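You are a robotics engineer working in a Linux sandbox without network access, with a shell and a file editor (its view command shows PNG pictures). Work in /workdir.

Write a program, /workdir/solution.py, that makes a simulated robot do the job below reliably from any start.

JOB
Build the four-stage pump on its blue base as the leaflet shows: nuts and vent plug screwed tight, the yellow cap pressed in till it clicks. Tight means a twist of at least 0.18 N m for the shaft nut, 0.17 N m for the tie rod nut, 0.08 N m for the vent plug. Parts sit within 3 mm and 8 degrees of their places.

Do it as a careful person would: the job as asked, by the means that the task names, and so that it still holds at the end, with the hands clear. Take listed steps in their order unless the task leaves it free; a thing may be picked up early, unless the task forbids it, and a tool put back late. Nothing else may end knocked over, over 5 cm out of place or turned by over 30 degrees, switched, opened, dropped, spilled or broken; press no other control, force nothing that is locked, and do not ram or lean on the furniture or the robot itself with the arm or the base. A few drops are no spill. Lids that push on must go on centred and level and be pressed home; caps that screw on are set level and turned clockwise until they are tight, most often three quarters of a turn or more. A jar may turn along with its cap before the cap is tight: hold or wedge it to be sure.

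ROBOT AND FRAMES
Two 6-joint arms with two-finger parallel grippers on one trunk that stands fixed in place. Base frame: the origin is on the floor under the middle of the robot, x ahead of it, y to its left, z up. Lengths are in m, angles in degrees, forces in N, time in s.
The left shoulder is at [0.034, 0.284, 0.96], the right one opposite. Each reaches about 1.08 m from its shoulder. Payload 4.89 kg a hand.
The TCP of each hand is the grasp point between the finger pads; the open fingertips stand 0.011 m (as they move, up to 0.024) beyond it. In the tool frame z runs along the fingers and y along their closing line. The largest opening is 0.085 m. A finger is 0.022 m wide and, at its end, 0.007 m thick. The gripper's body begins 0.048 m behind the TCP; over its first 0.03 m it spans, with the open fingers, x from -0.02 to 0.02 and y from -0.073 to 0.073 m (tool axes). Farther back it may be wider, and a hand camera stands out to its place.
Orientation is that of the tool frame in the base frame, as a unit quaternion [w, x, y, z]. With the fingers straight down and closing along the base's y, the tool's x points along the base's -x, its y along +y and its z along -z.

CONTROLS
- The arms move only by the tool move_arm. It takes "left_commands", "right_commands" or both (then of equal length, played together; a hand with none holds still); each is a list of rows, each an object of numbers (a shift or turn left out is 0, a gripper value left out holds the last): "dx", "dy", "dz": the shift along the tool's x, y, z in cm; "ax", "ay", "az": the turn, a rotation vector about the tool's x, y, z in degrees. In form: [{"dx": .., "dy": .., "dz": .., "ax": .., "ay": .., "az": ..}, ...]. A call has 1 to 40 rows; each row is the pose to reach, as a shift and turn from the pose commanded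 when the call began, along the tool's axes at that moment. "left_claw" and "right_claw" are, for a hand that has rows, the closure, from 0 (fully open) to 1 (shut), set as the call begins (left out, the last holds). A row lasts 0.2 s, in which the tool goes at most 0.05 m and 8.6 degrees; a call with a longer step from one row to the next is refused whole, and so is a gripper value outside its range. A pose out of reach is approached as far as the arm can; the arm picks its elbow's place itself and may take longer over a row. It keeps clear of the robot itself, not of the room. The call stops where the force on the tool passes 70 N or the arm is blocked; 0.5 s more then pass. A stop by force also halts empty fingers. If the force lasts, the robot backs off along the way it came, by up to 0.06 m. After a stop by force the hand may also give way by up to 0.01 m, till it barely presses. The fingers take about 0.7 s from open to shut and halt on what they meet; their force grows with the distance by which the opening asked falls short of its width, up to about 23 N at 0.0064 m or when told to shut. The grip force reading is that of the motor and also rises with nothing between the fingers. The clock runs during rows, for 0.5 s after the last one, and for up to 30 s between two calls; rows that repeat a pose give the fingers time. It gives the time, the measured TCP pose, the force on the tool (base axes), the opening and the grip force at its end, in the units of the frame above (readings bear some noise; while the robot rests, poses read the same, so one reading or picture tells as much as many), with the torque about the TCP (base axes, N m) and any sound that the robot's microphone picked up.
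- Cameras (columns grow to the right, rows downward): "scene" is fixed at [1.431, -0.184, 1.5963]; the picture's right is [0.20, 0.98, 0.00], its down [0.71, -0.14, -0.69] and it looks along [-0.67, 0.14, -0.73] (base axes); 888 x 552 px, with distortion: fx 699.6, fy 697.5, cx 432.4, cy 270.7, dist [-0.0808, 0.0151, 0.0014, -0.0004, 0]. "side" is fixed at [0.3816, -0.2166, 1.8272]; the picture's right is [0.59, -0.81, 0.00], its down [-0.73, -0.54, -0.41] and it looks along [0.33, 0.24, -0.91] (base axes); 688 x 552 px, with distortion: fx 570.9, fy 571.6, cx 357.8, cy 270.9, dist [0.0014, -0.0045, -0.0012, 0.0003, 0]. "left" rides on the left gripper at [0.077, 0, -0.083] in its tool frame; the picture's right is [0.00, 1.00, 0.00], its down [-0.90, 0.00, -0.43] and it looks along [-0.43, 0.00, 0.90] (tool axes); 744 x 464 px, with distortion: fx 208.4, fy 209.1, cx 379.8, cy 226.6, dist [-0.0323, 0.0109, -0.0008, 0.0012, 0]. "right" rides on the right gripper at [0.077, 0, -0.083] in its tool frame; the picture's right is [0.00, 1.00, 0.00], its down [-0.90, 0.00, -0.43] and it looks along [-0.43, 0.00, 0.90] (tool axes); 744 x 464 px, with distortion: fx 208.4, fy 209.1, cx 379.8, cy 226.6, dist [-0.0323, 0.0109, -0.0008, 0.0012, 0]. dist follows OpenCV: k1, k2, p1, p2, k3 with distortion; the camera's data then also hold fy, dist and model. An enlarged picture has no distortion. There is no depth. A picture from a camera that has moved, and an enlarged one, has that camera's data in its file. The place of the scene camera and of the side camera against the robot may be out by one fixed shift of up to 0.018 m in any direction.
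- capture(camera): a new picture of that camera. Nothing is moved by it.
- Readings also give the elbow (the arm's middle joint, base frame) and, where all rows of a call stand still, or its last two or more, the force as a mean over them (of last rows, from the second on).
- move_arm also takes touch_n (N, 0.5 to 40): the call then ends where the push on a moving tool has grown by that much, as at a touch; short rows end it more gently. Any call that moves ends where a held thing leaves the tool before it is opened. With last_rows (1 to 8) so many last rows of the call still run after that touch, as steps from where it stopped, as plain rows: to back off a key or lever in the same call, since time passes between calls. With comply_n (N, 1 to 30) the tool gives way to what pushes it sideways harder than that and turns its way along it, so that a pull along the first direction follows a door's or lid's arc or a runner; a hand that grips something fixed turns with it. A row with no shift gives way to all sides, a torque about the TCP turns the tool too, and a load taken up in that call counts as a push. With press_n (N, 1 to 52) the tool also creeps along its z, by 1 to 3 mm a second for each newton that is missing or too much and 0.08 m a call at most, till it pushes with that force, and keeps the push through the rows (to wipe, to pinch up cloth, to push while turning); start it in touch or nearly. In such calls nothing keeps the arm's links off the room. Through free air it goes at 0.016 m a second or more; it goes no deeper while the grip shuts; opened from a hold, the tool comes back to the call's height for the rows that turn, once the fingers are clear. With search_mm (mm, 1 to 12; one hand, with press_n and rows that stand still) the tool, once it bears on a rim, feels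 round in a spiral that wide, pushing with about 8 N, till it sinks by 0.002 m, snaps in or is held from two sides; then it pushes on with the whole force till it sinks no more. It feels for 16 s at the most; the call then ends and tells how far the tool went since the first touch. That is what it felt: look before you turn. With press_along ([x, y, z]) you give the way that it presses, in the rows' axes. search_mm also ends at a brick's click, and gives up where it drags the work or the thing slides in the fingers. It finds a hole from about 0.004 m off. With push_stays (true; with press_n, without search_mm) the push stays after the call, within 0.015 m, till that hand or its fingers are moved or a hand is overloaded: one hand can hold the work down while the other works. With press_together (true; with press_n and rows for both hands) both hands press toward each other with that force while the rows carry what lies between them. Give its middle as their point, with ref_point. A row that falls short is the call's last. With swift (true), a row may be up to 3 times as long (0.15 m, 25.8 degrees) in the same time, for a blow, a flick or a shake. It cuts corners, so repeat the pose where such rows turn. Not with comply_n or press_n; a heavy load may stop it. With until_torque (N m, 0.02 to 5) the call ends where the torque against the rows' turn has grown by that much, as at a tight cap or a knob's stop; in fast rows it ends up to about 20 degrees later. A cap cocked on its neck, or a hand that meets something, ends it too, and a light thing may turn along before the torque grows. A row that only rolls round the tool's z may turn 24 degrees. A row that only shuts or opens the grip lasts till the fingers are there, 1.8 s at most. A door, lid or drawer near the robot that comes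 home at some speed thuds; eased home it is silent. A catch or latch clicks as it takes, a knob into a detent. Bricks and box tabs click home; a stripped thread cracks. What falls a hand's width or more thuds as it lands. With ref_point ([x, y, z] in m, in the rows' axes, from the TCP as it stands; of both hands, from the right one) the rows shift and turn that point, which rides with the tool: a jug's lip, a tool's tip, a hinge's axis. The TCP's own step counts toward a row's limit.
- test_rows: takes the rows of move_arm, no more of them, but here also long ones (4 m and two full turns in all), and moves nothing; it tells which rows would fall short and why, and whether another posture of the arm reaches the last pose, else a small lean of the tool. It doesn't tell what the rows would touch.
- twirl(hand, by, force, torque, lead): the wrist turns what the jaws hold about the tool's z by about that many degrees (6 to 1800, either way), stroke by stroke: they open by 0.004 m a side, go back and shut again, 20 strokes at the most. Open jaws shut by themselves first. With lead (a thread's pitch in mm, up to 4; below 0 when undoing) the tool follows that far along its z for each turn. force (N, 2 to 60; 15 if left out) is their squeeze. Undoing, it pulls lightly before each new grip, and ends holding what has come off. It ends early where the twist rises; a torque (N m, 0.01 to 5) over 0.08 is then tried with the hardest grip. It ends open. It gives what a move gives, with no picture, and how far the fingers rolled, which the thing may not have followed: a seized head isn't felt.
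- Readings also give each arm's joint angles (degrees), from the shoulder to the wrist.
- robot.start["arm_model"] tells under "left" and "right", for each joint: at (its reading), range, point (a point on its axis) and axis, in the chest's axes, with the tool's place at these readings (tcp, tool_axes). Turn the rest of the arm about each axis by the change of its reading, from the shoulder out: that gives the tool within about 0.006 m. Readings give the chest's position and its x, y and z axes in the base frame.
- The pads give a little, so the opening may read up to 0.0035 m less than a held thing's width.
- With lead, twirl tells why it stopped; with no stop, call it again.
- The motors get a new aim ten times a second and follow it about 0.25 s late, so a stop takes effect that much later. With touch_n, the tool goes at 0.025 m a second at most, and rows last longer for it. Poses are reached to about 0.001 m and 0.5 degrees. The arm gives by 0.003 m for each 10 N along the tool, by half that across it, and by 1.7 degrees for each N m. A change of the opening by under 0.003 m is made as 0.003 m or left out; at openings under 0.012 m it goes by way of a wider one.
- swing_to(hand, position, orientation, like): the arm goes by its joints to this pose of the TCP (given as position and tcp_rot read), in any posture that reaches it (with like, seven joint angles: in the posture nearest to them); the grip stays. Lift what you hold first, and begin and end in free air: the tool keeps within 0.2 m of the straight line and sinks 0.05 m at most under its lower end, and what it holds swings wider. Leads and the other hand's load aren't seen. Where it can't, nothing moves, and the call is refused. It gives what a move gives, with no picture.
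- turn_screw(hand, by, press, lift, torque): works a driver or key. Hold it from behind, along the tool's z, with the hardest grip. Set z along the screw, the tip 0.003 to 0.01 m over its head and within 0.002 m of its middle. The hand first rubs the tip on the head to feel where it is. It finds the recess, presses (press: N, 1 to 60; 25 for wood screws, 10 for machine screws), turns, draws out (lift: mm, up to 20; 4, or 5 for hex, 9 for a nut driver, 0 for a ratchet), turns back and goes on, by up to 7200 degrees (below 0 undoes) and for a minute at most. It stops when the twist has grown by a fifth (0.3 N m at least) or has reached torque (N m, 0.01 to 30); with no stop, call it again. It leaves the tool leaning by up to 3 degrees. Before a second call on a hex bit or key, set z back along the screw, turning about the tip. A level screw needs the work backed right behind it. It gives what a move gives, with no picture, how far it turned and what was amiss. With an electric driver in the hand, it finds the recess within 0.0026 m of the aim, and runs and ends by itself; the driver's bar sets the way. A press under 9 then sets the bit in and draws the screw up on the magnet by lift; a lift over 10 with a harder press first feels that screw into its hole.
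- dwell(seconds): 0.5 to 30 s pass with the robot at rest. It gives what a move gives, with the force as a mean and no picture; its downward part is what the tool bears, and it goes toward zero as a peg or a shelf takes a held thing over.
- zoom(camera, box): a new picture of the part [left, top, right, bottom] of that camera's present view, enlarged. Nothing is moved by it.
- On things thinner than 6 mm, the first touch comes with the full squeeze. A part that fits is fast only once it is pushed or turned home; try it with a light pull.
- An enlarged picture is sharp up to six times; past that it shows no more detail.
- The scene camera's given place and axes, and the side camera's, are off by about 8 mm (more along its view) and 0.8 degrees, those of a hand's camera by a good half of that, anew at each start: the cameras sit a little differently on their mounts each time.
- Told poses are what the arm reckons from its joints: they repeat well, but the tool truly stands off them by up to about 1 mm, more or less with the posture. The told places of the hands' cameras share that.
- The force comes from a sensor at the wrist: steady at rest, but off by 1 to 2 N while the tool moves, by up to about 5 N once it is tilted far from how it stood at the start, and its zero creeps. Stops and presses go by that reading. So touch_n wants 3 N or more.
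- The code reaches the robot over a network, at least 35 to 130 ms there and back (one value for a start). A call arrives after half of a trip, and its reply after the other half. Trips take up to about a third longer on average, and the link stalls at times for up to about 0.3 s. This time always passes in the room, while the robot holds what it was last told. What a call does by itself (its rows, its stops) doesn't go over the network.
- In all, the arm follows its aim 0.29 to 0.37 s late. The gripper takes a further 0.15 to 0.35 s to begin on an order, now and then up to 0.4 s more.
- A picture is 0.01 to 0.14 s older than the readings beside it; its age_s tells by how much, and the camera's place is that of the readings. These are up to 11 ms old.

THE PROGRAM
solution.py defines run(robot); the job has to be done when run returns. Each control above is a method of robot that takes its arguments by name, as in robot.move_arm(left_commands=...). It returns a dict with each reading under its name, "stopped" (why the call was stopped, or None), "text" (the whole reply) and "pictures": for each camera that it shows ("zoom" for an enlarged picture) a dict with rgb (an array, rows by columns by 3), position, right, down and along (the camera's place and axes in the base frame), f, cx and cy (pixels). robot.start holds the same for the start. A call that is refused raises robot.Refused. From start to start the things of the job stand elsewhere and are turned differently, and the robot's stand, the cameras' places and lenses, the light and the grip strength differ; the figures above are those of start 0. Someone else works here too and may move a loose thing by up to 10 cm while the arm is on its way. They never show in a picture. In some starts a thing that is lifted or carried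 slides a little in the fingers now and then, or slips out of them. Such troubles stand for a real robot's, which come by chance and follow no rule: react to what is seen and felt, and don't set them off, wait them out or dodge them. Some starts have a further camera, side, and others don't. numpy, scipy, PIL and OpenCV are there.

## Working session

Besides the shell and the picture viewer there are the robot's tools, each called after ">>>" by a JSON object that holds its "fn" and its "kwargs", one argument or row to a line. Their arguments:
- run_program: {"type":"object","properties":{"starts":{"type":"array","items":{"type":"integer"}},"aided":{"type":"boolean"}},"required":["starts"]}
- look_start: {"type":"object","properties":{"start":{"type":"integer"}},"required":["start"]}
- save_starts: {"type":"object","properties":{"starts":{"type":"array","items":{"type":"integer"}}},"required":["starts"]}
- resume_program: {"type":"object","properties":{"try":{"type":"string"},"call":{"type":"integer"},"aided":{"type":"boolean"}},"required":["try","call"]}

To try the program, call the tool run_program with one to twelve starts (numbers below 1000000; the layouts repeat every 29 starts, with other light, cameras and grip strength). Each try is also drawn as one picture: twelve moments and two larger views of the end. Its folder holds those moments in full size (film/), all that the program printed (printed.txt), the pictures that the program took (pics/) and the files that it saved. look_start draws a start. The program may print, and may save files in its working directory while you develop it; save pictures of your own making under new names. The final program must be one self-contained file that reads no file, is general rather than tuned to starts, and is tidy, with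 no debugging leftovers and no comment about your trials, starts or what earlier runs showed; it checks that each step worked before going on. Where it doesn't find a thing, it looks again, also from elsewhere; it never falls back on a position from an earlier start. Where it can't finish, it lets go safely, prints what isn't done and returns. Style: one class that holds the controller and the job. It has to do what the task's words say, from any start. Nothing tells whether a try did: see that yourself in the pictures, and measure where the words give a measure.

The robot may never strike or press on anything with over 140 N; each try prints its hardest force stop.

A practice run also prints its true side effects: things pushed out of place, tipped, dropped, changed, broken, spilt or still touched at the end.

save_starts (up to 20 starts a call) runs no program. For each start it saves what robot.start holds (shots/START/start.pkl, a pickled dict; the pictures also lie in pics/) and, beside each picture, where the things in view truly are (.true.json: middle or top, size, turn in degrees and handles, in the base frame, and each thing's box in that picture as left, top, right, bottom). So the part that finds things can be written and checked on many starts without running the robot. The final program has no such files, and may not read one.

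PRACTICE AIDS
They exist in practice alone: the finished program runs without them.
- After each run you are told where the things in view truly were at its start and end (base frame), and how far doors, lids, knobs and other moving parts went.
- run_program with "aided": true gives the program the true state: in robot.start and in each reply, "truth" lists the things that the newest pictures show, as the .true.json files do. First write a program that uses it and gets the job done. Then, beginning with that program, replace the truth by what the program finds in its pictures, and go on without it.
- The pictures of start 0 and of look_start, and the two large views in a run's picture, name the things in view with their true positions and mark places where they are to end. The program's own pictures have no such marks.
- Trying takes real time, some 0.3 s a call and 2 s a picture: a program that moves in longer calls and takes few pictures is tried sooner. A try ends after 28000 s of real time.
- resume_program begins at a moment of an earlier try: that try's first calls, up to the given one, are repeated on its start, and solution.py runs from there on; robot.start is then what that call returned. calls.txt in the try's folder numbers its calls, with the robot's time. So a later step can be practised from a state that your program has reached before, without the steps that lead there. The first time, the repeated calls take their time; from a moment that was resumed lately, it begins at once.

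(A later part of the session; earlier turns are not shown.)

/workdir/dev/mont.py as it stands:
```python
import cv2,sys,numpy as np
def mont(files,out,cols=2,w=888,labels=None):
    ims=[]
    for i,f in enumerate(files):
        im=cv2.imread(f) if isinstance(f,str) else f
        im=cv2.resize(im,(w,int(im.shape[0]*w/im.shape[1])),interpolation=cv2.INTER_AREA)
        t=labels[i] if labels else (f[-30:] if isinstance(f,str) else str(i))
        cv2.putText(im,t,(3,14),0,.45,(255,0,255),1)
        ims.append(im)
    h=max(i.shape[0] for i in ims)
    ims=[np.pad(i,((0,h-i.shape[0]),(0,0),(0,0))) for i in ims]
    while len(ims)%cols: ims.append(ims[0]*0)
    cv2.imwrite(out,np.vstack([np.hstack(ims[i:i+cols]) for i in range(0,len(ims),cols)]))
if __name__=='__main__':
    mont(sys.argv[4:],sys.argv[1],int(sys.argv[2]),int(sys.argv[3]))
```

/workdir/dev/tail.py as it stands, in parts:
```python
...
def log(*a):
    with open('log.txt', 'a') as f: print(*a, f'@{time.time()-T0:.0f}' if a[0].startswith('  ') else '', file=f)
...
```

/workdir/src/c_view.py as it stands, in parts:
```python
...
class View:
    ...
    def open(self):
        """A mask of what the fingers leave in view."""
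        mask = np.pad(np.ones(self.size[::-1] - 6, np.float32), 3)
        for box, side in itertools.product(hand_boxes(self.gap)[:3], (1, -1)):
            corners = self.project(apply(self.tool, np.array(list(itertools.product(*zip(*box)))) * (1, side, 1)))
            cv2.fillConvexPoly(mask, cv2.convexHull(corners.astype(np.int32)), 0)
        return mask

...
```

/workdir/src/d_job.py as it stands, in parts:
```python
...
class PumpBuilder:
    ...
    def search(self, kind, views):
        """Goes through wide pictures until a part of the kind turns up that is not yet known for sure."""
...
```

```bash
cd /workdir; ls runs/016_start4 | head -20; grep -n -v "^\s*$" runs/016_start4/log.txt | grep -v "move_arm\|zoom" | head -150 | cut -c1-220
```

```text
calls.txt
film
film.png
log.txt
pics
printed.txt
solution.py
states.pkl.gz
v004.jpg
v006.jpg
v008.jpg
v010.jpg
v012.jpg
v014.jpg
v018.jpg
v020.jpg
v022.jpg
v024.jpg
v026.jpg
v028.jpg
1:  1 t4.4 park r 18  [560.3, -519.6, 1019.6, -0.1, 0.0] F[-0.6, 0.3, 0.3] T0.0 gap 85.3 @2
2:  2 t8.5 overlook l 16  [759.7, 300.0, 1010.3, 79.9, -0.0] F[-0.1, -0.1, -0.1] T-0.01 gap 85.3 @5
3:  3 t10.3 overlook l 1 claw=0.8 [759.8, 299.9, 1010.3, 79.9, -0.0] F[-0.2, -0.3, -0.3] T-0.01 gap 17.5 @6
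5:  5 t14.6 overlook l 16  [759.7, 470.1, 1009.4, -0.0, 0.2] F[0.4, -0.2, 0.0] T0.0 gap 17.5 @9
7:  7 t18.4 overlook l 14  [942.2, 440.3, 1010.3, -0.0, 9.9] F[-0.7, 0.7, -0.3] T-0.02 gap 17.5 @11
9:  9 t23.1 overlook l 18  [918.4, 149.4, 1009.5, 0.1, 14.9] F[-0.4, 0.5, -0.2] T-0.04 gap 17.5 @14
11:  11 t26.6 overlook l 12  [760.3, 130.4, 1009.8, 0.1, 0.3] F[0.4, -0.1, 0.0] T0.0 gap 17.5 @17
13:  13 t30.8 overlook l 16  [760.0, 300.1, 1009.3, -80.0, 0.1] F[-0.1, 0.0, 0.1] T-0.02 gap 17.5 @20
15:  15 t41.0 park l 18  [560.2, 519.9, 1019.8, 0.3, 0.0] F[0.4, -0.4, 0.0] T-0.01 gap 17.5 @36
16:  16 t45.4 overlook r 18  [759.9, -299.5, 1010.4, -79.8, 0.1] F[-0.7, -0.5, -0.2] T0.0 gap 85.3 @38
17:  17 t47.3 overlook r 1 claw=0.8 [759.9, -299.5, 1010.3, -79.8, 0.1] F[-0.7, -0.3, 0.2] T0.01 gap 17.5 @39
19:  19 t51.5 overlook r 16  [759.7, -469.8, 1009.3, -0.1, -0.2] F[-0.3, 0.5, 0.0] T0.01 gap 17.5 @42
21:  21 t55.4 overlook r 14  [942.0, -439.6, 1009.7, -0.1, 9.6] F[-0.3, 0.0, 0.3] T0.0 gap 17.5 @45
23:  23 t60.1 overlook r 18  [917.0, -150.1, 1009.8, 0.1, 14.9] F[0.3, -0.1, -0.4] T0.01 gap 17.5 @48
25:  25 t63.5 overlook r 12  [760.0, -130.3, 1010.0, 0.1, 0.1] F[0.7, 0.6, 0.0] T0.01 gap 17.5 @51
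27:  27 t67.9 overlook r 16  [759.8, -300.0, 1009.8, 80.0, -0.1] F[0.2, 0.6, -0.3] T-0.01 gap 17.5 @53
29:BASE call 28 right [835.41 100.41 740.     0.     0.    -0.  ] 
30:  29 t84.5 feel_bench r 16  [787.5, -339.9, 814.8, 0.1, -0.2] F[0.2, 0.0, 0.6] T0.02 gap 17.5 @93
31:  30 t88.3 feel_bench r 16 touch_n=4 [787.5, -339.9, 764.9, -0.2, -0.1] F[-0.4, -0.4, 1.3] T0.02 gap 17.5 stopped in row 16 (right hand): the force on the tool changed by as much as was asked; the commanded pose now l
32:  31 t93.0 survey r 19  [704.1, -346.0, 814.3, -99.8, 0.3] F[0.2, 0.2, -0.2] T0.0 gap 17.5 @98
33:  32 t94.8 survey r 1 claw=0.0 [704.1, -346.0, 814.3, -99.8, 0.3] F[0.3, -0.2, -0.1] T0.0 gap 85.3 @99
35:  34 t99.5 survey r 18  [703.8, -346.2, 815.2, -0.2, 0.3] F[-0.2, 0.3, -0.5] T0.0 gap 85.3 @102
37:  36 t104.1 survey r 18  [704.0, -346.4, 815.1, 100.0, 0.2] F[0.3, 0.4, -0.2] T0.01 gap 85.3 @105
39:  38 t113.0 measure_base r 24  [792.6, 79.6, 949.6, 70.0, -0.2] F[0.2, -0.1, -0.1] T0.0 gap 85.3 @115
41:  40 t116.8 measure_base r 14  [792.5, 79.6, 950.0, -0.1, -0.2] F[-0.1, 0.2, 0.2] T0.01 gap 85.3 @117
43:  42 t120.6 measure_base r 14  [792.6, 79.7, 950.1, -69.9, 0.0] F[-0.2, 0.2, 0.0] T0.0 gap 85.3 @120
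45:BASE call 43 right [835.11  99.66 740.48   0.     0.    -0.04] 
46:  44 t128.8 park r 34  [559.5, -519.7, 1019.2, -0.0, -0.2] F[0.6, 0.8, 0.0] T0.01 gap 85.3 @125
47:  45 t133.3 feel_bench l 18  [740.3, 284.1, 814.4, 0.2, 0.0] F[-0.4, 0.0, 0.6] T0.0 gap 17.5 @128
48:  46 t137.0 feel_bench l 15 touch_n=4 [740.5, 283.9, 763.7, 0.2, 0.0] F[-0.2, 0.0, 1.1] T-0.02 gap 17.5 stopped in row 15 (left hand): the force on the tool changed by as much as was asked; the commanded pose now lies
49:  47 t141.6 survey l 19  [682.6, 321.5, 814.8, 99.9, 0.1] F[0.2, 0.2, 0.0] T0.0 gap 17.5 @133
50:  48 t143.4 survey l 1 claw=0.0 [682.6, 321.4, 814.9, 99.8, 0.1] F[0.0, 0.3, 0.2] T-0.01 gap 85.3 @133
52:  50 t148.2 survey l 18  [682.5, 321.2, 815.0, 0.0, -0.2] F[0.0, -0.1, 0.0] T0.0 gap 85.3 @137
54:  52 t152.8 survey l 18  [682.5, 321.0, 814.9, -99.8, 0.1] F[0.3, 0.1, -0.2] T-0.03 gap 85.3 @140
56:  54 t162.0 measure_base l 18  [834.3, 99.7, 949.5, -70.4, 0.0] F[-0.4, 0.4, 0.1] T-0.01 gap 85.3 @150
58:  56 t165.9 measure_base l 14  [834.7, 100.2, 950.4, 0.2, -0.1] F[0.0, -0.1, 0.0] T-0.02 gap 85.3 @152
60:  58 t169.7 measure_base l 14  [835.4, 100.4, 950.0, 69.8, -0.1] F[-0.1, -0.2, -0.2] T-0.01 gap 85.3 @155
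62:BASE call 59 left [835.23 100.43 739.28   0.     0.     0.  ] 
63:CAL left [-3.51  2.78 -8.07 -0.43 -0.08  0.63] bench 739.28 
64:CAL right [ 1.12  0.56 -4.39 -0.02  0.48  0.51] bench 740.48 
65:LOOSE {'chamber': (4, 0), 'discharge head': (1, 0), 'impeller': (4, 0), 'shaft nut': (np.int64(1), 0), 'cap': (np.int64(1), 0), 'tie rod nut': (np.int64(2), 1), 'vent plug': (1, 0), 'sleeve': (4, 0)} 0.83 
66:STEP 0 impeller at call 59 
67:PLAN left impeller [723.62 212.79 740.     0.     0.     0.  ] 0.98 take [-0.  0.] goal [835.23 100.43 781.28   0.     0.     0.  ] 
68:  60 t175.8 pick l 14  [723.6, 212.2, 812.3, -0.1, 0.0] F[0.2, -0.2, 0.2] T0.0 gap 85.3 @161
69:  61 t177.2 pick l 1 claw=0.28 [723.5, 212.1, 812.4, 0.0, -0.0] F[0.1, -0.2, 0.1] T0.0 gap 61.3 @162
71:  63 t178.5 pick l 1  [724.5, 212.8, 806.0, 0.0, -0.0] F[0.2, -0.2, 0.1] T-0.01 gap 61.3 @164
72:  64 t181.1 pick l 1 touch_n=8 [724.1, 212.5, 762.0, -0.1, -0.2] F[0.0, -0.2, 0.3] T0.0 gap 61.3 @165
73:  65 t183.4 close_on l 1 claw=1.0 [724.1, 212.6, 762.0, -0.0, -0.2] F[-0.3, -0.3, 0.3] T0.0 gap 45.9 @167
75:  67 t187.0 insert l 11  [805.2, 130.2, 960.1, 25.1, -0.2] F[-0.4, -0.2, -0.5] T-0.03 gap 45.9 @172
76:DROP impeller call 67 [-30.  30. 198.] 
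77:  68 t188.4 release l 1 claw=0.35 [805.2, 130.3, 960.2, 25.1, -0.2] F[-0.4, -0.1, 0.1] T-0.03 gap 55.6 heard: thud @173
78:  69 t190.1 insert l 0 seconds=1.0 [805.2, 130.3, 960.2, 25.1, -0.2] F[-0.4, 0.0, 0.2] T-0.02 gap 55.6 @174
79:HITCH 0 impeller call 69 Hitch forced drop 
80:STEP 0 impeller at call 69 
81:  70 t192.5 gauge l 8  [835.2, 100.2, 896.7, 45.1, 0.4] F[0.2, -0.7, 0.2] T0.0 gap 55.6 @175
82:  71 t194.2 gauge l 1 claw=0.0 [835.1, 100.2, 896.7, 45.1, 0.4] F[0.1, -0.6, 0.5] T-0.01 gap 85.3 @176
84:  73 t199.0 gauge l 18  [835.7, 100.3, 895.8, -45.0, 0.1] F[0.3, -0.4, 0.3] T0.0 gap 85.3 @180
86:GAUGE impeller call 74 inf 
87:  75 t203.6 overlook l 12  [805.2, 130.6, 1009.4, -0.0, 0.0] F[0.2, -0.5, 0.0] T-0.01 gap 85.3 @185
88:  76 t205.8 overlook l 1 claw=0.8 [805.2, 130.6, 1009.5, -0.1, 0.0] F[0.3, -0.6, 0.2] T-0.02 gap 17.3 @186
90:  78 t211.9 examine l 18  [809.8, 133.9, 956.0, -100.1, 0.0] F[0.0, 0.0, 0.4] T-0.01 gap 17.3 @191
91:  79 t213.7 examine l 1 claw=0.0 [809.8, 133.8, 955.9, -100.0, -0.0] F[0.0, 0.1, 0.4] T-0.01 gap 85.3 @193
93:  81 t218.3 examine l 18  [809.6, 133.6, 896.4, 0.2, 0.0] F[0.2, -0.2, 0.4] T-0.01 gap 85.3 @196
95:  83 t223.0 examine l 18  [809.7, 133.5, 883.9, 100.1, 0.1] F[-0.2, -0.6, 0.5] T-0.01 gap 85.3 @199
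97:EXAMINE impeller call 84 [809.59 133.56 749.28] 0 True [805.8  131.96 766.57] tilt 40 score 0.93 level 12.1 
98:PLAN left impeller [885.56 340.47 740.     0.     0.     0.  ] 0.98 take [-0.  0.] goal [835.23 100.43 781.28   0.     0.     0.  ] 
99:  85 t234.3 pick l 18  [886.4, 340.0, 812.8, 0.0, -0.1] F[0.1, -0.4, 1.0] T0.0 gap 85.3 @216
100:  86 t235.7 pick l 1 claw=0.28 [886.4, 340.0, 812.9, 0.0, -0.1] F[0.1, -0.4, 0.7] T-0.01 gap 61.3 @217
102:  88 t237.1 pick l 1  [886.0, 340.8, 805.6, -0.0, 0.3] F[-0.6, -0.3, 0.4] T-0.03 gap 61.3 @219
103:  89 t239.6 pick l 1 touch_n=8 [885.7, 340.9, 761.4, -0.0, 0.3] F[0.4, -0.3, 0.6] T-0.02 gap 61.3 @220
104:  90 t242.1 close_on l 1 claw=1.0 [885.7, 340.8, 761.8, -0.0, 0.3] F[0.1, -0.5, 0.3] T-0.02 gap 46.4 @222
106:  92 t247.4 carry l 19  [835.6, 100.2, 924.4, -40.1, 0.2] F[0.4, -0.7, 0.1] T-0.01 gap 46.4 @228
108:  94 t249.0 insert l 1  [835.7, 100.0, 913.8, -40.1, 0.2] F[-0.2, -0.7, -0.1] T-0.01 gap 46.4 @230
109:  95 t253.6 insert l 19 touch_n=5 [835.1, 100.6, 839.4, -40.1, 0.3] F[0.9, -0.9, 0.3] T-0.02 gap 46.4 @234
110:  96 t254.8 release l 1 claw=0.35 [835.0, 100.6, 839.4, -40.1, 0.3] F[0.4, -0.6, 0.4] T-0.02 gap 55.6 @235
112:STEP 1 sleeve at call 97 
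113:PLAN left sleeve [679.24 134.42 740.     0.     0.     0.  ] 1.00 take [-0.  0.] goal [835.23 100.43 792.28   0.     0.     0.  ] 
114:  98 t261.1 pick l 16  [678.9, 134.2, 816.1, 0.1, -0.0] F[0.2, -0.9, 0.3] T-0.01 gap 55.6 @243
115:  99 t262.6 pick l 1 claw=0.64 [678.9, 134.3, 816.0, 0.1, -0.0] F[0.3, -0.8, 0.4] T-0.02 gap 30.5 @244
117:  101 t264.0 pick l 1  [678.9, 134.2, 808.7, 0.1, -0.0] F[0.4, -0.7, 0.4] T-0.02 gap 30.5 @246
118:  102 t266.6 pick l 1 touch_n=8 [678.7, 134.1, 764.9, 0.1, -0.0] F[0.1, -0.9, 0.6] T-0.02 gap 30.5 @247
119:  103 t268.0 close_on l 1 claw=1.0 [678.7, 134.0, 764.9, 0.1, -0.2] F[0.4, -1.3, 0.9] T-0.02 gap 16.7 @248
121:  105 t271.6 insert l 12  [812.3, 105.6, 938.9, -29.9, -0.3] F[0.0, -0.8, -0.3] T-0.03 gap 16.7 @253
122:DROP sleeve call 105 [-22.   5. 174.] 
123:  106 t273.0 release l 1 claw=0.71 [812.2, 105.5, 939.4, -29.9, -0.1] F[0.3, -0.8, -0.2] T-0.03 gap 24.8 heard: thud @254
124:  107 t274.6 insert l 0 seconds=1.0 [812.2, 105.5, 939.4, -29.9, -0.1] F[0.4, -0.7, -0.2] T-0.02 gap 24.8 @255
125:HITCH 1 sleeve call 107 Hitch forced drop 
126:STEP 1 sleeve at call 107 
127:  108 t277.1 gauge l 8  [835.1, 100.5, 926.9, -45.0, -0.3] F[0.2, -0.3, 0.6] T-0.02 gap 24.8 @256
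128:  109 t279.3 gauge l 1 claw=0.0 [835.1, 100.4, 926.9, -45.0, -0.3] F[0.3, -0.6, 0.4] T-0.02 gap 85.3 @258
130:  111 t284.0 gauge l 18  [835.4, 100.4, 903.7, 44.9, -0.1] F[-0.2, -0.5, 0.6] T-0.02 gap 85.3 @261
132:GAUGE sleeve call 112 0.18 
133:STEP 2 chamber at call 112 
134:PLAN left chamber [808.47 -90.18 740.     0.     0.     0.  ] 0.95 take [-0.  0.] goal [835.23 100.43 777.28   0.     0.     0.  ] 
135:  113 t291.1 pick l 15  [808.8, -90.6, 818.7, 0.1, -0.1] F[0.0, -1.1, 0.0] T-0.02 gap 85.3 @268
136:  114 t292.5 pick l 1 claw=0.13 [808.9, -90.5, 818.5, 0.1, -0.1] F[0.0, -0.9, 0.2] T-0.02 gap 74.5 @269
138:  116 t294.0 pick l 1  [809.3, -89.4, 811.3, 0.1, -0.0] F[0.2, -0.8, 0.3] T-0.02 gap 74.5 @271
139:  117 t296.6 pick l 1 touch_n=8 [808.6, -89.4, 766.9, 0.1, -0.1] F[0.5, -0.7, 0.5] T-0.02 gap 74.5 @273
140:  118 t298.8 close_on l 1 claw=1.0 [808.9, -89.3, 766.9, -0.2, -0.1] F[0.7, -0.5, 0.7] T-0.02 gap 59.9 @275
142:  120 t303.8 carry l 18  [834.0, 100.0, 928.7, 39.7, 0.1] F[0.2, -0.5, -0.4] T-0.03 gap 59.9 @281
144:  122 t305.2 insert l 1  [835.2, 100.1, 919.1, 39.7, -0.2] F[0.1, -1.0, -0.7] T-0.03 gap 59.9 @284
145:  123 t310.1 insert l 20 touch_n=5 [834.9, 100.6, 840.1, 39.7, -0.3] F[0.3, -0.9, -0.2] T-0.02 gap 59.9 @288
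146:  124 t311.5 release l 1 claw=0.2 [834.9, 100.5, 840.2, 39.6, -0.1] F[0.2, -1.2, 0.5] T-0.03 gap 68.3 @290
148:STEP 3 impeller at call 125 
149:PLAN left impeller [682.21 320.82 740.     0.     0.     0.  ] 0.96 take [-0.  0.] goal [835.23 100.43 803.28   0.     0.     0.  ] 
150:  126 t318.4 pick l 20  [681.9, 320.8, 812.5, 0.2, 0.3] F[0.2, -0.9, 0.5] T-0.02 gap 68.3 @296
151:  127 t319.8 pick l 1 claw=0.28 [681.9, 320.7, 812.5, 0.2, 0.3] F[0.2, -0.9, 0.6] T-0.02 gap 61.6 @296
153:  129 t321.1 pick l 1  [681.9, 320.7, 805.7, -0.2, -0.0] F[0.1, -1.0, 0.5] T-0.03 gap 61.6 @298
154:  130 t323.7 pick l 1 touch_n=8 [682.4, 320.9, 762.2, -0.2, -0.0] F[0.2, -1.1, 0.5] T-0.03 gap 61.6 @299
155:  131 t325.8 close_on l 1 claw=1.0 [682.4, 320.9, 762.1, -0.2, -0.0] F[0.3, -1.0, 0.5] T-0.03 gap 46.7 @301
157:  133 t330.5 insert l 18  [820.3, 123.5, 960.7, 34.4, -0.3] F[0.3, -0.9, -0.5] T-0.02 gap 46.7 @306
158:DROP impeller call 133 [-15.  23. 199.] 
159:  134 t332.0 release l 1 claw=0.35 [820.3, 123.5, 960.6, 34.4, -0.3] F[0.0, -1.0, 0.0] T-0.02 gap 55.1 @307
160:  135 t333.6 insert l 0 seconds=1.0 [820.3, 123.5, 960.6, 34.4, -0.3] F[0.3, -0.6, -0.2] T-0.03 gap 55.1 @308
161:HITCH 3 impeller call 135 Hitch forced drop 
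162:STEP 3 impeller at call 135 
163:  136 t335.7 gauge l 6  [835.8, 100.2, 906.7, 45.1, -0.1] F[0.3, -0.8, 0.4] T-0.03 gap 55.1 @309
164:  137 t337.3 gauge l 1 claw=0.0 [835.8, 100.2, 906.8, 45.0, -0.1] F[0.2, -1.1, 0.5] T-0.03 gap 85.3 @310
166:  139 t342.0 gauge l 18  [835.0, 101.5, 907.1, -45.0, 0.2] F[0.2, -0.8, 0.4] T-0.03 gap 85.3 @313
168:GAUGE impeller call 140 inf 
169:  141 t346.0 overlook l 12  [820.8, 123.1, 1009.1, -0.3, 0.3] F[0.6, -0.5, 0.1] T-0.03 gap 85.3 @317
170:  142 t347.8 overlook l 1 claw=0.8 [820.8, 123.0, 1009.0, -0.3, 0.3] F[0.5, -0.5, 0.0] T-0.03 gap 17.3 @318
172:  144 t353.6 examine l 18  [750.1, 152.7, 897.1, -99.8, 0.1] F[0.3, -1.0, 0.5] T-0.03 gap 17.3 @323
173:  145 t355.5 examine l 1 claw=0.0 [750.0, 152.6, 897.1, -99.8, 0.1] F[0.4, -1.0, 0.9] T-0.02 gap 85.3 @324
175:  147 t360.1 examine l 18  [749.9, 152.4, 824.1, 0.2, -0.2] F[0.0, -0.5, 0.5] T-0.02 gap 85.3 @327
177:  149 t364.8 examine l 18  [749.7, 152.4, 896.7, 100.0, 0.1] F[0.3, -0.9, 0.6] T-0.03 gap 85.3 @330
179:EXAMINE impeller call 150 [750.37 152.33 749.28] 0 True [751.25 153.99 739.28] tilt 0 score 0.98 level 0.0 
180:PLAN left impeller [751.25 153.99 739.28   0.     0.    44.99] 0.98 take [-5.01  0.  ] goal [835.23 100.43 803.28   0.     0.     0.  ] 
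181:  151 t376.4 pick l 20  [751.3, 154.0, 812.3, -5.2, -0.1] F[0.2, -0.7, 0.6] T-0.04 gap 85.3 @345
182:  152 t378.0 pick l 1 claw=0.28 [751.3, 154.0, 811.9, -5.2, -0.2] F[0.2, -0.7, 0.7] T-0.04 gap 61.3 @346
184:  154 t379.6 pick l 1  [751.5, 153.8, 805.4, -5.2, -0.2] F[0.2, -0.5, 0.3] T-0.03 gap 61.3 @348
185:  155 t382.1 pick l 1 touch_n=8 [751.4, 153.7, 762.5, -5.0, 0.2] F[0.6, -0.7, 0.5] T-0.03 gap 61.3 @349
186:  156 t384.3 close_on l 1 claw=1.0 [751.4, 153.7, 762.6, -5.0, 0.2] F[0.4, -1.1, 3.3] T-0.03 gap 46.7 @351
188:  158 t388.2 carry l 13  [834.9, 100.8, 923.8, 40.2, 0.0] F[0.7, -0.7, -0.5] T-0.03 gap 46.7 @355
190:  160 t389.8 insert l 1  [835.2, 100.6, 914.7, 40.2, -0.0] F[0.4, -0.8, -0.2] T-0.04 gap 46.7 @358
191:  161 t394.6 insert l 20 touch_n=5 [835.0, 100.7, 838.0, 39.8, 0.3] F[0.4, -0.5, -0.1] T-0.02 gap 46.7 @362
192:  162 t396.1 release l 1 claw=0.35 [835.0, 100.7, 838.1, 39.8, 0.3] F[0.4, -0.5, 0.6] T-0.02 gap 55.6 @363
194:STEP 4 sleeve at call 163 
195:PLAN left sleeve [741.71 405.29 740.     0.     0.     0.  ] 1.00 take [-0.  0.] goal [835.23 100.43 814.28   0.     0.     0.  ] 
196:  164 t402.8 pick l 24  [742.1, 405.4, 816.1, -0.2, 0.2] F[0.2, -0.7, 0.4] T-0.03 gap 55.6 @368
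197:  165 t404.4 pick l 1 claw=0.64 [742.1, 405.3, 816.1, -0.2, 0.2] F[0.2, -0.9, 0.5] T-0.03 gap 31.6 @369
199:  167 t405.7 pick l 1  [742.1, 405.5, 809.0, 0.3, 0.0] F[0.4, -0.7, 0.6] T-0.02 gap 31.6 @370
200:  168 t408.3 pick l 1 touch_n=8 [741.4, 405.0, 764.8, 0.2, 0.0] F[0.4, -0.9, 0.5] T-0.03 gap 31.6 @372
201:  169 t410.0 close_on l 1 claw=1.0 [741.5, 405.0, 764.9, 0.2, -0.3] F[0.6, -0.9, 1.2] T-0.03 gap 16.7 @373
203:  171 t414.8 insert l 19  [818.3, 150.6, 964.1, -32.6, -0.2] F[0.0, -0.5, 0.3] T-0.04 gap 16.7 @378
204:DROP sleeve call 171 [-17.  50. 199.] 
205:  172 t416.2 release l 1 claw=0.71 [818.2, 151.0, 963.7, -32.6, -0.2] F[0.2, -0.4, 0.3] T-0.03 gap 25.1 heard: thud @379
206:  173 t417.9 insert l 0 seconds=1.0 [818.2, 151.0, 963.7, -32.6, -0.2] F[-0.1, -0.3, 0.4] T-0.04 gap 25.1 @380
207:HITCH 4 sleeve call 173 Hitch forced drop 
208:STEP 4 sleeve at call 173 
```

```bash
cd /workdir; python3 dev/pv.py 016_start4 2 700 110 112 97 125; grep -n "STEP 7\|STEP 8\|STEP 4\|STEP 5" runs/016_start4/log.txt
```

```text
194:STEP 4 sleeve at call 163 
208:STEP 4 sleeve at call 173 
240:STEP 5 chamber at call 201 
270:STEP 7 sleeve at call 227 
285:STEP 8 chamber at call 240 
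```

View /tmp/m.png

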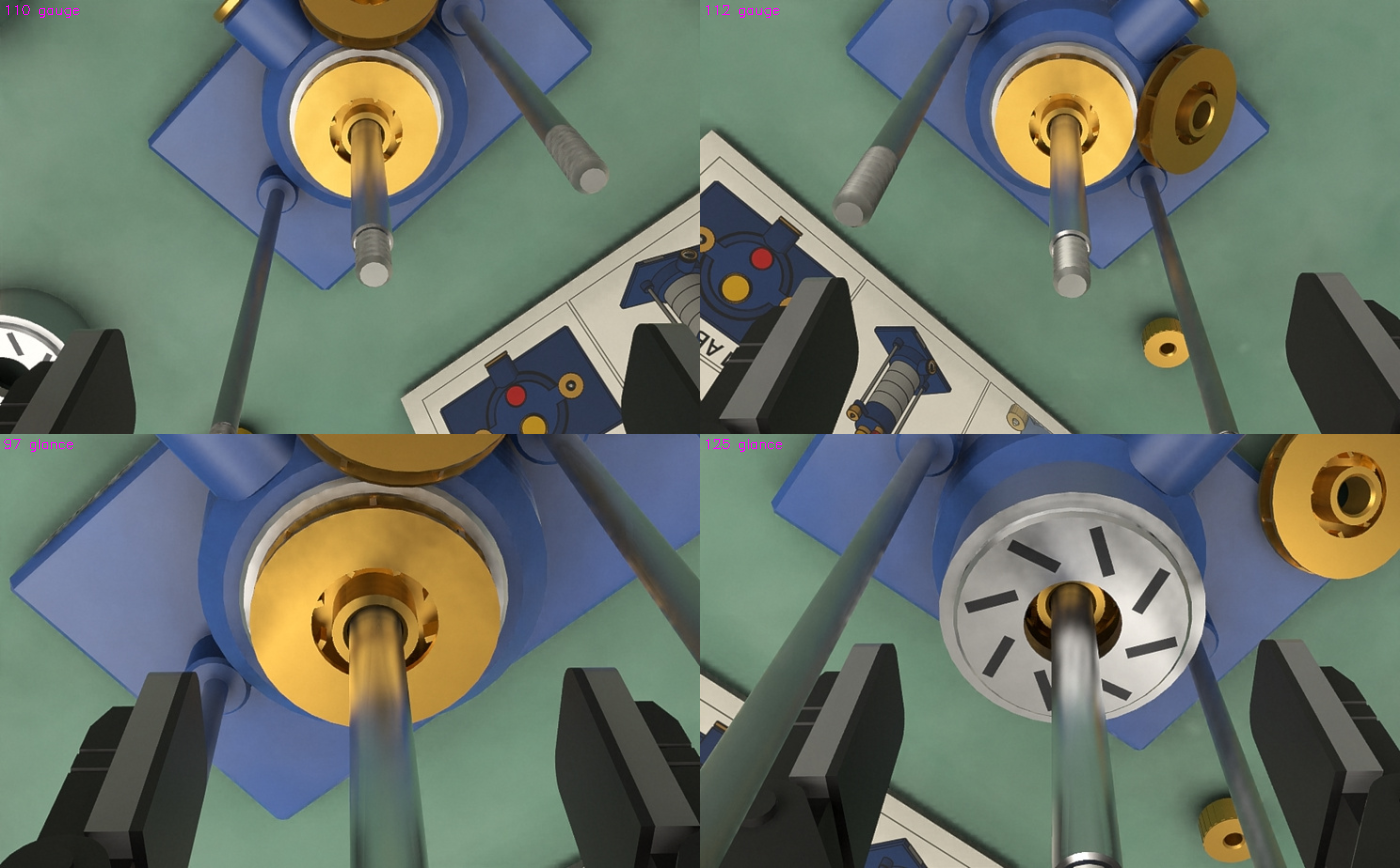

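```bash
cd /workdir; for s in 0 5 18 3; do echo == $s; grep -E "^(DROP|HITCH|SLID|GLANCE|GAUGE|EXAMINE|Trace)|passed its" runs/016_start$s/log.txt | grep -v "forced drop" | tr -s " " | sed -E "s/([0-9])\.[0-9]*([] ])/\1\2/g" | cut -c1-120 | tail -32; done
```

```text
== 0
EXAMINE impeller call 608 [1228 281 749] 0 False 
EXAMINE impeller call 629 [1297 -323 750] 0 False 
EXAMINE impeller call 635 [1285 -174 750] 0 False 
EXAMINE impeller call 656 [1260 -94 749] 0 False 
EXAMINE impeller call 677 [1297 135 750] 0 False 
HITCH 9 impeller call 686 Hitch none is to be seen 
EXAMINE impeller call 697 [1298 -321 750] 0 False 
EXAMINE impeller call 703 [1283 -174 750] 0 False 
EXAMINE impeller call 724 [1227 281 749] 0 False 
EXAMINE impeller call 745 [1299 135 750] 0 False 
EXAMINE impeller call 766 [1260 -95 749] 0 False 
HITCH 9 impeller call 775 Hitch none is to be seen 
EXAMINE impeller call 786 [1227 283 749] 0 False 
EXAMINE impeller call 807 [1298 -320 750] 0 False 
EXAMINE impeller call 813 [1283 -172 750] 0 False 
EXAMINE impeller call 834 [1258 -93 749] 0 False 
EXAMINE impeller call 855 [1299 132 750] 0 False 
HITCH 9 impeller call 864 Hitch none is to be seen 
EXAMINE impeller call 875 [1297 -320 750] 0 False 
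EXAMINE impeller call 881 [1282 -173 750] 0 False 
EXAMINE impeller call 887 [1193 585 750] 0 False 
EXAMINE impeller call 908 [1228 283 749] 0 False 
EXAMINE impeller call 929 [1296 132 750] 0 False 
EXAMINE impeller call 950 [1259 -93 749] 0 False 
HITCH 9 impeller call 959 Hitch none is to be seen 
EXAMINE impeller call 970 [1228 281 749] 0 False 
EXAMINE impeller call 991 [1298 -319 750] 0 False 
EXAMINE impeller call 997 [1281 -172 750] 0 False 
EXAMINE impeller call 1003 [1197 583 750] 0 False 
EXAMINE impeller call 1024 [1259 -96 749] 0 False 
EXAMINE impeller call 1045 [1296 135 750] 0 False 
HITCH 9 impeller call 1054 Hitch none is to be seen 
== 5
DROP sleeve call 80 [ 6 39 197] 
GAUGE sleeve call 87 0 
DROP chamber call 95 [-38 14 187] 
GAUGE chamber call 102 inf 
EXAMINE chamber call 112 [765 312 749] 0 True [765 299 770] tilt 165 score 0 level 0 
DROP impeller call 133 [ -3 23 198] 
GAUGE impeller call 140 inf 
EXAMINE impeller call 150 [783 137 749] 0 True [784 135 755] tilt 162 score 0 level 1 
HITCH 3 impeller call 153 Hitch it is no longer where it was 
EXAMINE impeller call 163 [805 306 749] 0 True [797 305 739] tilt 0 score 0 level 0 
HITCH 3 impeller call 166 Hitch it is no longer where it was 
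EXAMINE impeller call 176 [802 305 749] 0 True [797 305 739] tilt 0 score 0 level 0 
HITCH 3 impeller call 179 Hitch it is no longer where it was 
EXAMINE impeller call 189 [805 307 749] 0 True [797 305 739] tilt 0 score 0 level 0 
HITCH 3 impeller call 192 Hitch it is no longer where it was 
EXAMINE impeller call 202 [802 306 749] 0 True [797 305 739] tilt 0 score 0 level 0 
HITCH 3 impeller call 205 Hitch it is no longer where it was 
EXAMINE impeller call 215 [802 306 749] 0 True [797 305 739] tilt 0 score 0 level 0 
HITCH 3 impeller call 218 Hitch it is no longer where it was 
EXAMINE impeller call 228 [803 308 749] 0 True [797 305 739] tilt 0 score 0 level 0 
HITCH 3 impeller call 231 Hitch it is no longer where it was 
== 18
GAUGE chamber call 180 inf 
EXAMINE chamber call 190 [ 834 -207 749] 0 True [ 827 -197 765] tilt 179 score 0 level 0 
DROP impeller call 285 [ 3 13 198] 
GAUGE impeller call 292 inf 
EXAMINE impeller call 314 [1221 741 749] 0 False 
EXAMINE impeller call 320 [1272 741 749] 0 False 
EXAMINE impeller call 326 [1076 741 749] 0 False 
EXAMINE impeller call 346 [1258 291 749] 0 False 
EXAMINE impeller call 352 [1268 303 749] 0 False 
HITCH 9 impeller call 387 Hitch none is to be seen 
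EXAMINE impeller call 398 [1264 299 749] 0 False 
EXAMINE impeller call 421 [1067 739 749] 0 False 
EXAMINE impeller call 435 [980 741 749] 0 False 
HITCH 9 impeller call 462 Hitch none is to be seen 
EXAMINE impeller call 491 [1232 740 749] 0 False 
EXAMINE impeller call 497 [1274 740 749] 0 False 
EXAMINE impeller call 503 [1071 740 749] 0 False 
EXAMINE impeller call 517 [984 740 749] 0 False 
HITCH 9 impeller call 544 Hitch none is to be seen 
EXAMINE impeller call 558 [1264 298 749] 0 True [1268 290 764] tilt 107 score 0 level 0 
HITCH 9 impeller call 558 Hitch no hand can bring it to its place 
EXAMINE impeller call 576 [1262 298 749] 0 False 
EXAMINE impeller call 599 [1068 739 749] 0 False 
EXAMINE impeller call 613 [977 740 749] 0 False 
HITCH 9 impeller call 640 Hitch none is to be seen 
EXAMINE impeller call 669 [1071 739 749] 0 False 
HITCH 9 impeller call 702 Hitch none is to be seen 
EXAMINE impeller call 716 [1259 292 749] 0 False 
EXAMINE impeller call 739 [1262 741 749] 0 False 
EXAMINE impeller call 745 [1073 741 749] 0 False 
EXAMINE impeller call 759 [978 741 749] 0 False 
HITCH 9 impeller call 786 Hitch none is to be seen 
== 3
GAUGE chamber call 405 38 
HITCH 5 chamber call 412 Misfit it is caught over its seat 
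GAUGE chamber call 423 37 
GAUGE chamber call 435 38 
GAUGE chamber call 447 37 
GAUGE chamber call 459 37 
HITCH 5 chamber call 466 Misfit it is caught over its seat 
GAUGE chamber call 477 37 
GAUGE chamber call 489 37 
GAUGE chamber call 501 37 
GAUGE chamber call 513 38 
HITCH 5 chamber call 520 Misfit it is caught over its seat 
GAUGE chamber call 531 38 
GAUGE chamber call 543 37 
GAUGE chamber call 555 37 
GAUGE chamber call 567 38 
HITCH 5 chamber call 574 Misfit it is caught over its seat 
GAUGE chamber call 585 37 
GAUGE chamber call 597 37 
GAUGE chamber call 609 38 
GAUGE chamber call 621 38 
HITCH 5 chamber call 628 Misfit it is caught over its seat 
GAUGE chamber call 639 38 
GAUGE chamber call 651 38 
GAUGE chamber call 663 37 
GAUGE chamber call 675 37 
HITCH 5 chamber call 682 Misfit it is caught over its seat 
GAUGE chamber call 693 37 
GAUGE chamber call 705 38 
GAUGE chamber call 717 37 
GAUGE chamber call 729 38 
HITCH 5 chamber call 736 Misfit it is caught over its seat 
```

```bash
cd /workdir; python3 dev/pv.py 016_start5 3 560 146 148 150 153 156 159 161 163 166; grep -n "call 150\|call 153\|call 163" -A2 runs/016_start5/log.txt | cut -c1-200
```

```text
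179:EXAMINE impeller call 150 [783.15 137.66 749.45] 0 True [784.68 135.85 755.23] tilt 162 score 0.86 level 1.6 
180-PLAN left impeller [797.65 305.87 740.     0.     0.     0.  ] 0.93 take [10.  0.] goal [834.8   49.18 803.45   0.     0.    -0.12] 
181-  151 t364.0 pick l 20  [797.5, 306.5, 812.6, 9.8, 0.1] F[-0.2, 0.1, -0.1] T-0.01 gap 85.1 @340
--
184:HITCH 3 impeller call 153 Hitch it is no longer where it was 
185:STEP 3 impeller at call 153 
186-  154 t368.4 overlook l 10  [797.9, 305.0, 1009.7, 0.3, 0.2] F[-0.3, -0.1, -0.7] T-0.03 gap 61.1 @344
187-  155 t369.8 overlook l 1 claw=0.8 [798.0, 304.9, 1009.3, 0.3, -0.2] F[0.1, -0.3, 0.0] T-0.01 gap 17.0 @345
--
196:EXAMINE impeller call 163 [805.25 306.04 749.45] 0 True [797.64 305.39 739.45] tilt 0 score 0.54 level 0.0 
197-PLAN left impeller [797.64 305.39 739.45   0.     0.     0.  ] 0.54 take [10.  0.] goal [834.8   49.18 803.45   0.     0.    -0.12] 
198-  164 t397.6 pick l 20  [797.7, 305.2, 812.2, 10.2, 0.2] F[0.0, -0.3, 0.2] T-0.02 gap 84.7 @372
```

View /tmp/m.png

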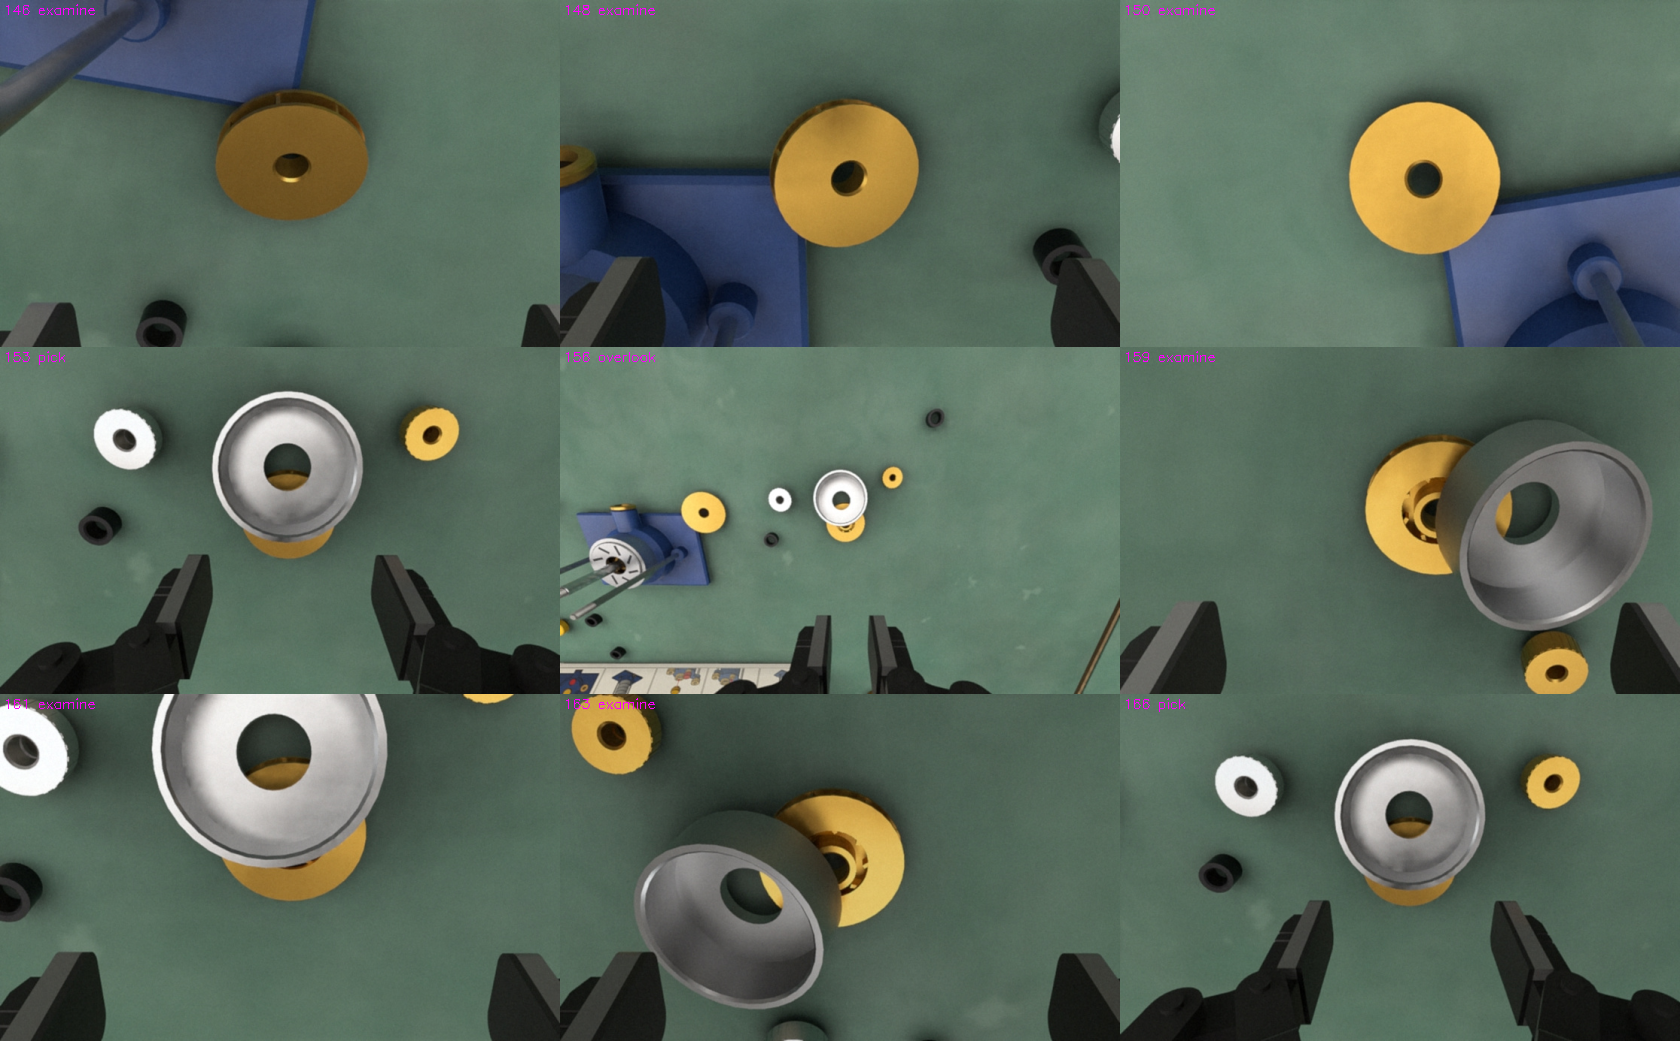

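```bash
cd /workdir; cat > dev/slips.py <<'E'
import re,glob,sys,numpy as np
for d in sorted(glob.glob('/workdir/runs/01[3-9]_*')+glob.glob('/workdir/runs/0[2-9]*_*')):
    if len(sys.argv)>1 and d.split('/')[-1][:3] not in sys.argv[1:]: continue
    base=None;L=open(d+'/log.txt').read().split('\n');n=0;out=[]
    for i,l in enumerate(L):
        if l.startswith('BASE'): base=np.array(re.search(r'\[(.*)\]',l)[1].split(),float)[:3]
        if l.startswith('PLAN'): p=np.array(re.search(r'\[([^]]*)\]',l)[1].split(),float)[:3];n+=1;nm=l.split()[2]
        if 'left the tool' in l:
            c=np.array(re.search(r'\[([^]]*)\]',l)[1].split(','),float)
            out.append(f'{nm}:{l.split()[2]} from {np.hypot(*(p-base)[:2]):.0f} at {np.hypot(*(c[:2]-base[:2])):.0f} z{c[2]-740:.0f}')
    if out: print(d[-12:],n,'picks',' | '.join(out))
E
python3 dev/slips.py
```

```text
Traceback (most recent call last):
  File "/workdir/dev/slips.py", line 9, in <module>
    c=np.array(re.search(r'\[([^]]*)\]',l)[1].split(','),float)
ValueError: could not convert string to float: '962.8  309.   812.1  -10.94  10.25'
```

```bash
cd /workdir; sed -i "s/l)\[1\].split(','),float)/l)[1].replace(',',' ').split(),float)/" dev/slips.py; python3 dev/slips.py; grep -h "left the tool" runs/015_*/log.txt | cut -c1-200
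```

```text
  184 t391.9 carry l 24  [745.5, 282.2, 812.8, 5.5, 0.0] F[0.5, -0.2, -0.3] T0.0 gap 34.4 stopped in row 5 (left hand): the held thing left the tool; the commanded pose is now the measured one @351
  145 t327.8 carry l 18  [760.1, 6.9, 926.7, 24.1, -0.2] F[-0.3, 0.4, 0.3] T-0.01 gap 0.0 heard: thud stopped in row 12 (left hand): the held thing left the tool; the commanded pose is now the measure
  218 t479.8 carry l 20  [907.2, 136.4, 893.0, -18.1, 0.2] F[0.5, -0.1, -0.4] T-0.01 gap 26.8 stopped in row 11 (left hand): the held thing left the tool; the commanded pose is now the measured one @4
  107 t266.8 carry r 16  [867.5, -94.4, 867.6, 4.2, 3.9] F[-0.4, 0.0, 0.4] T-0.01 gap 8.7 stopped in row 5 (right hand): the held thing left the tool; the commanded pose is now the measured one @232
  318 t716.5 carry r 31  [868.3, -286.2, 822.1, 10.3, 3.6] F[-0.1, 0.6, 0.6] T-0.02 gap 0.0 stopped in row 11 (right hand): the held thing left the tool; the commanded pose is now the measured one @75
  337 t781.7 carry r 15  [776.5, -117.3, 818.9, 0.4, -3.7] F[0.2, 0.5, 1.0] T-0.01 gap 8.7 stopped in row 13 (right hand): the held thing left the tool; the commanded pose is now the measured one @824
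  197 t426.5 carry l 19  [740.8, 125.5, 861.3, -19.2, -0.1] F[0.7, -0.5, -0.2] T-0.01 gap 0.0 stopped in row 10 (left hand): the held thing left the tool; the commanded pose is now the measured one @3
  364 t802.3 carry l 18  [733.2, 26.7, 953.5, 2.4, 0.1] F[0.1, 0.0, 0.0] T0.0 gap 0.0 heard: thud stopped in row 11 (left hand): the held thing left the tool; the commanded pose is now the measured onTraceback (most recent call last):
  File "/workdir/dev/slips.py", line 10, in <module>
    out.append(f'{nm}:{l.split()[2]} from {np.hypot(*(p-base)[:2]):.0f} at {np.hypot(*(c[:2]-base[:2])):.0f} z{c[2]-740:.0f}')
                                                      ~^~~~~
TypeError: unsupported operand type(s) for -: 'float' and 'NoneType'
```

```bash
cd /workdir; sed -i "s/if 'left the tool' in l:/if 'left the tool' in l and base is not None:/" dev/slips.py; python3 dev/slips.py
```

```text
/015_start11 21 picks impeller:carry from 213 at 193 z73
/015_start12 21 picks chamber:carry from 208 at 86 z187 | impeller:carry from 201 at 113 z153
/015_start16 23 picks chamber:carry from 161 at 148 z128 | discharge:carry from 475 at 338 z82 | discharge:carry from 373 at 177 z79
s/015_start3 20 picks sleeve:carry from 211 at 121 z121 | tie:carry from 195 at 105 z214
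/016_start18 16 picks impeller:insert from 164 at 137 z112
```

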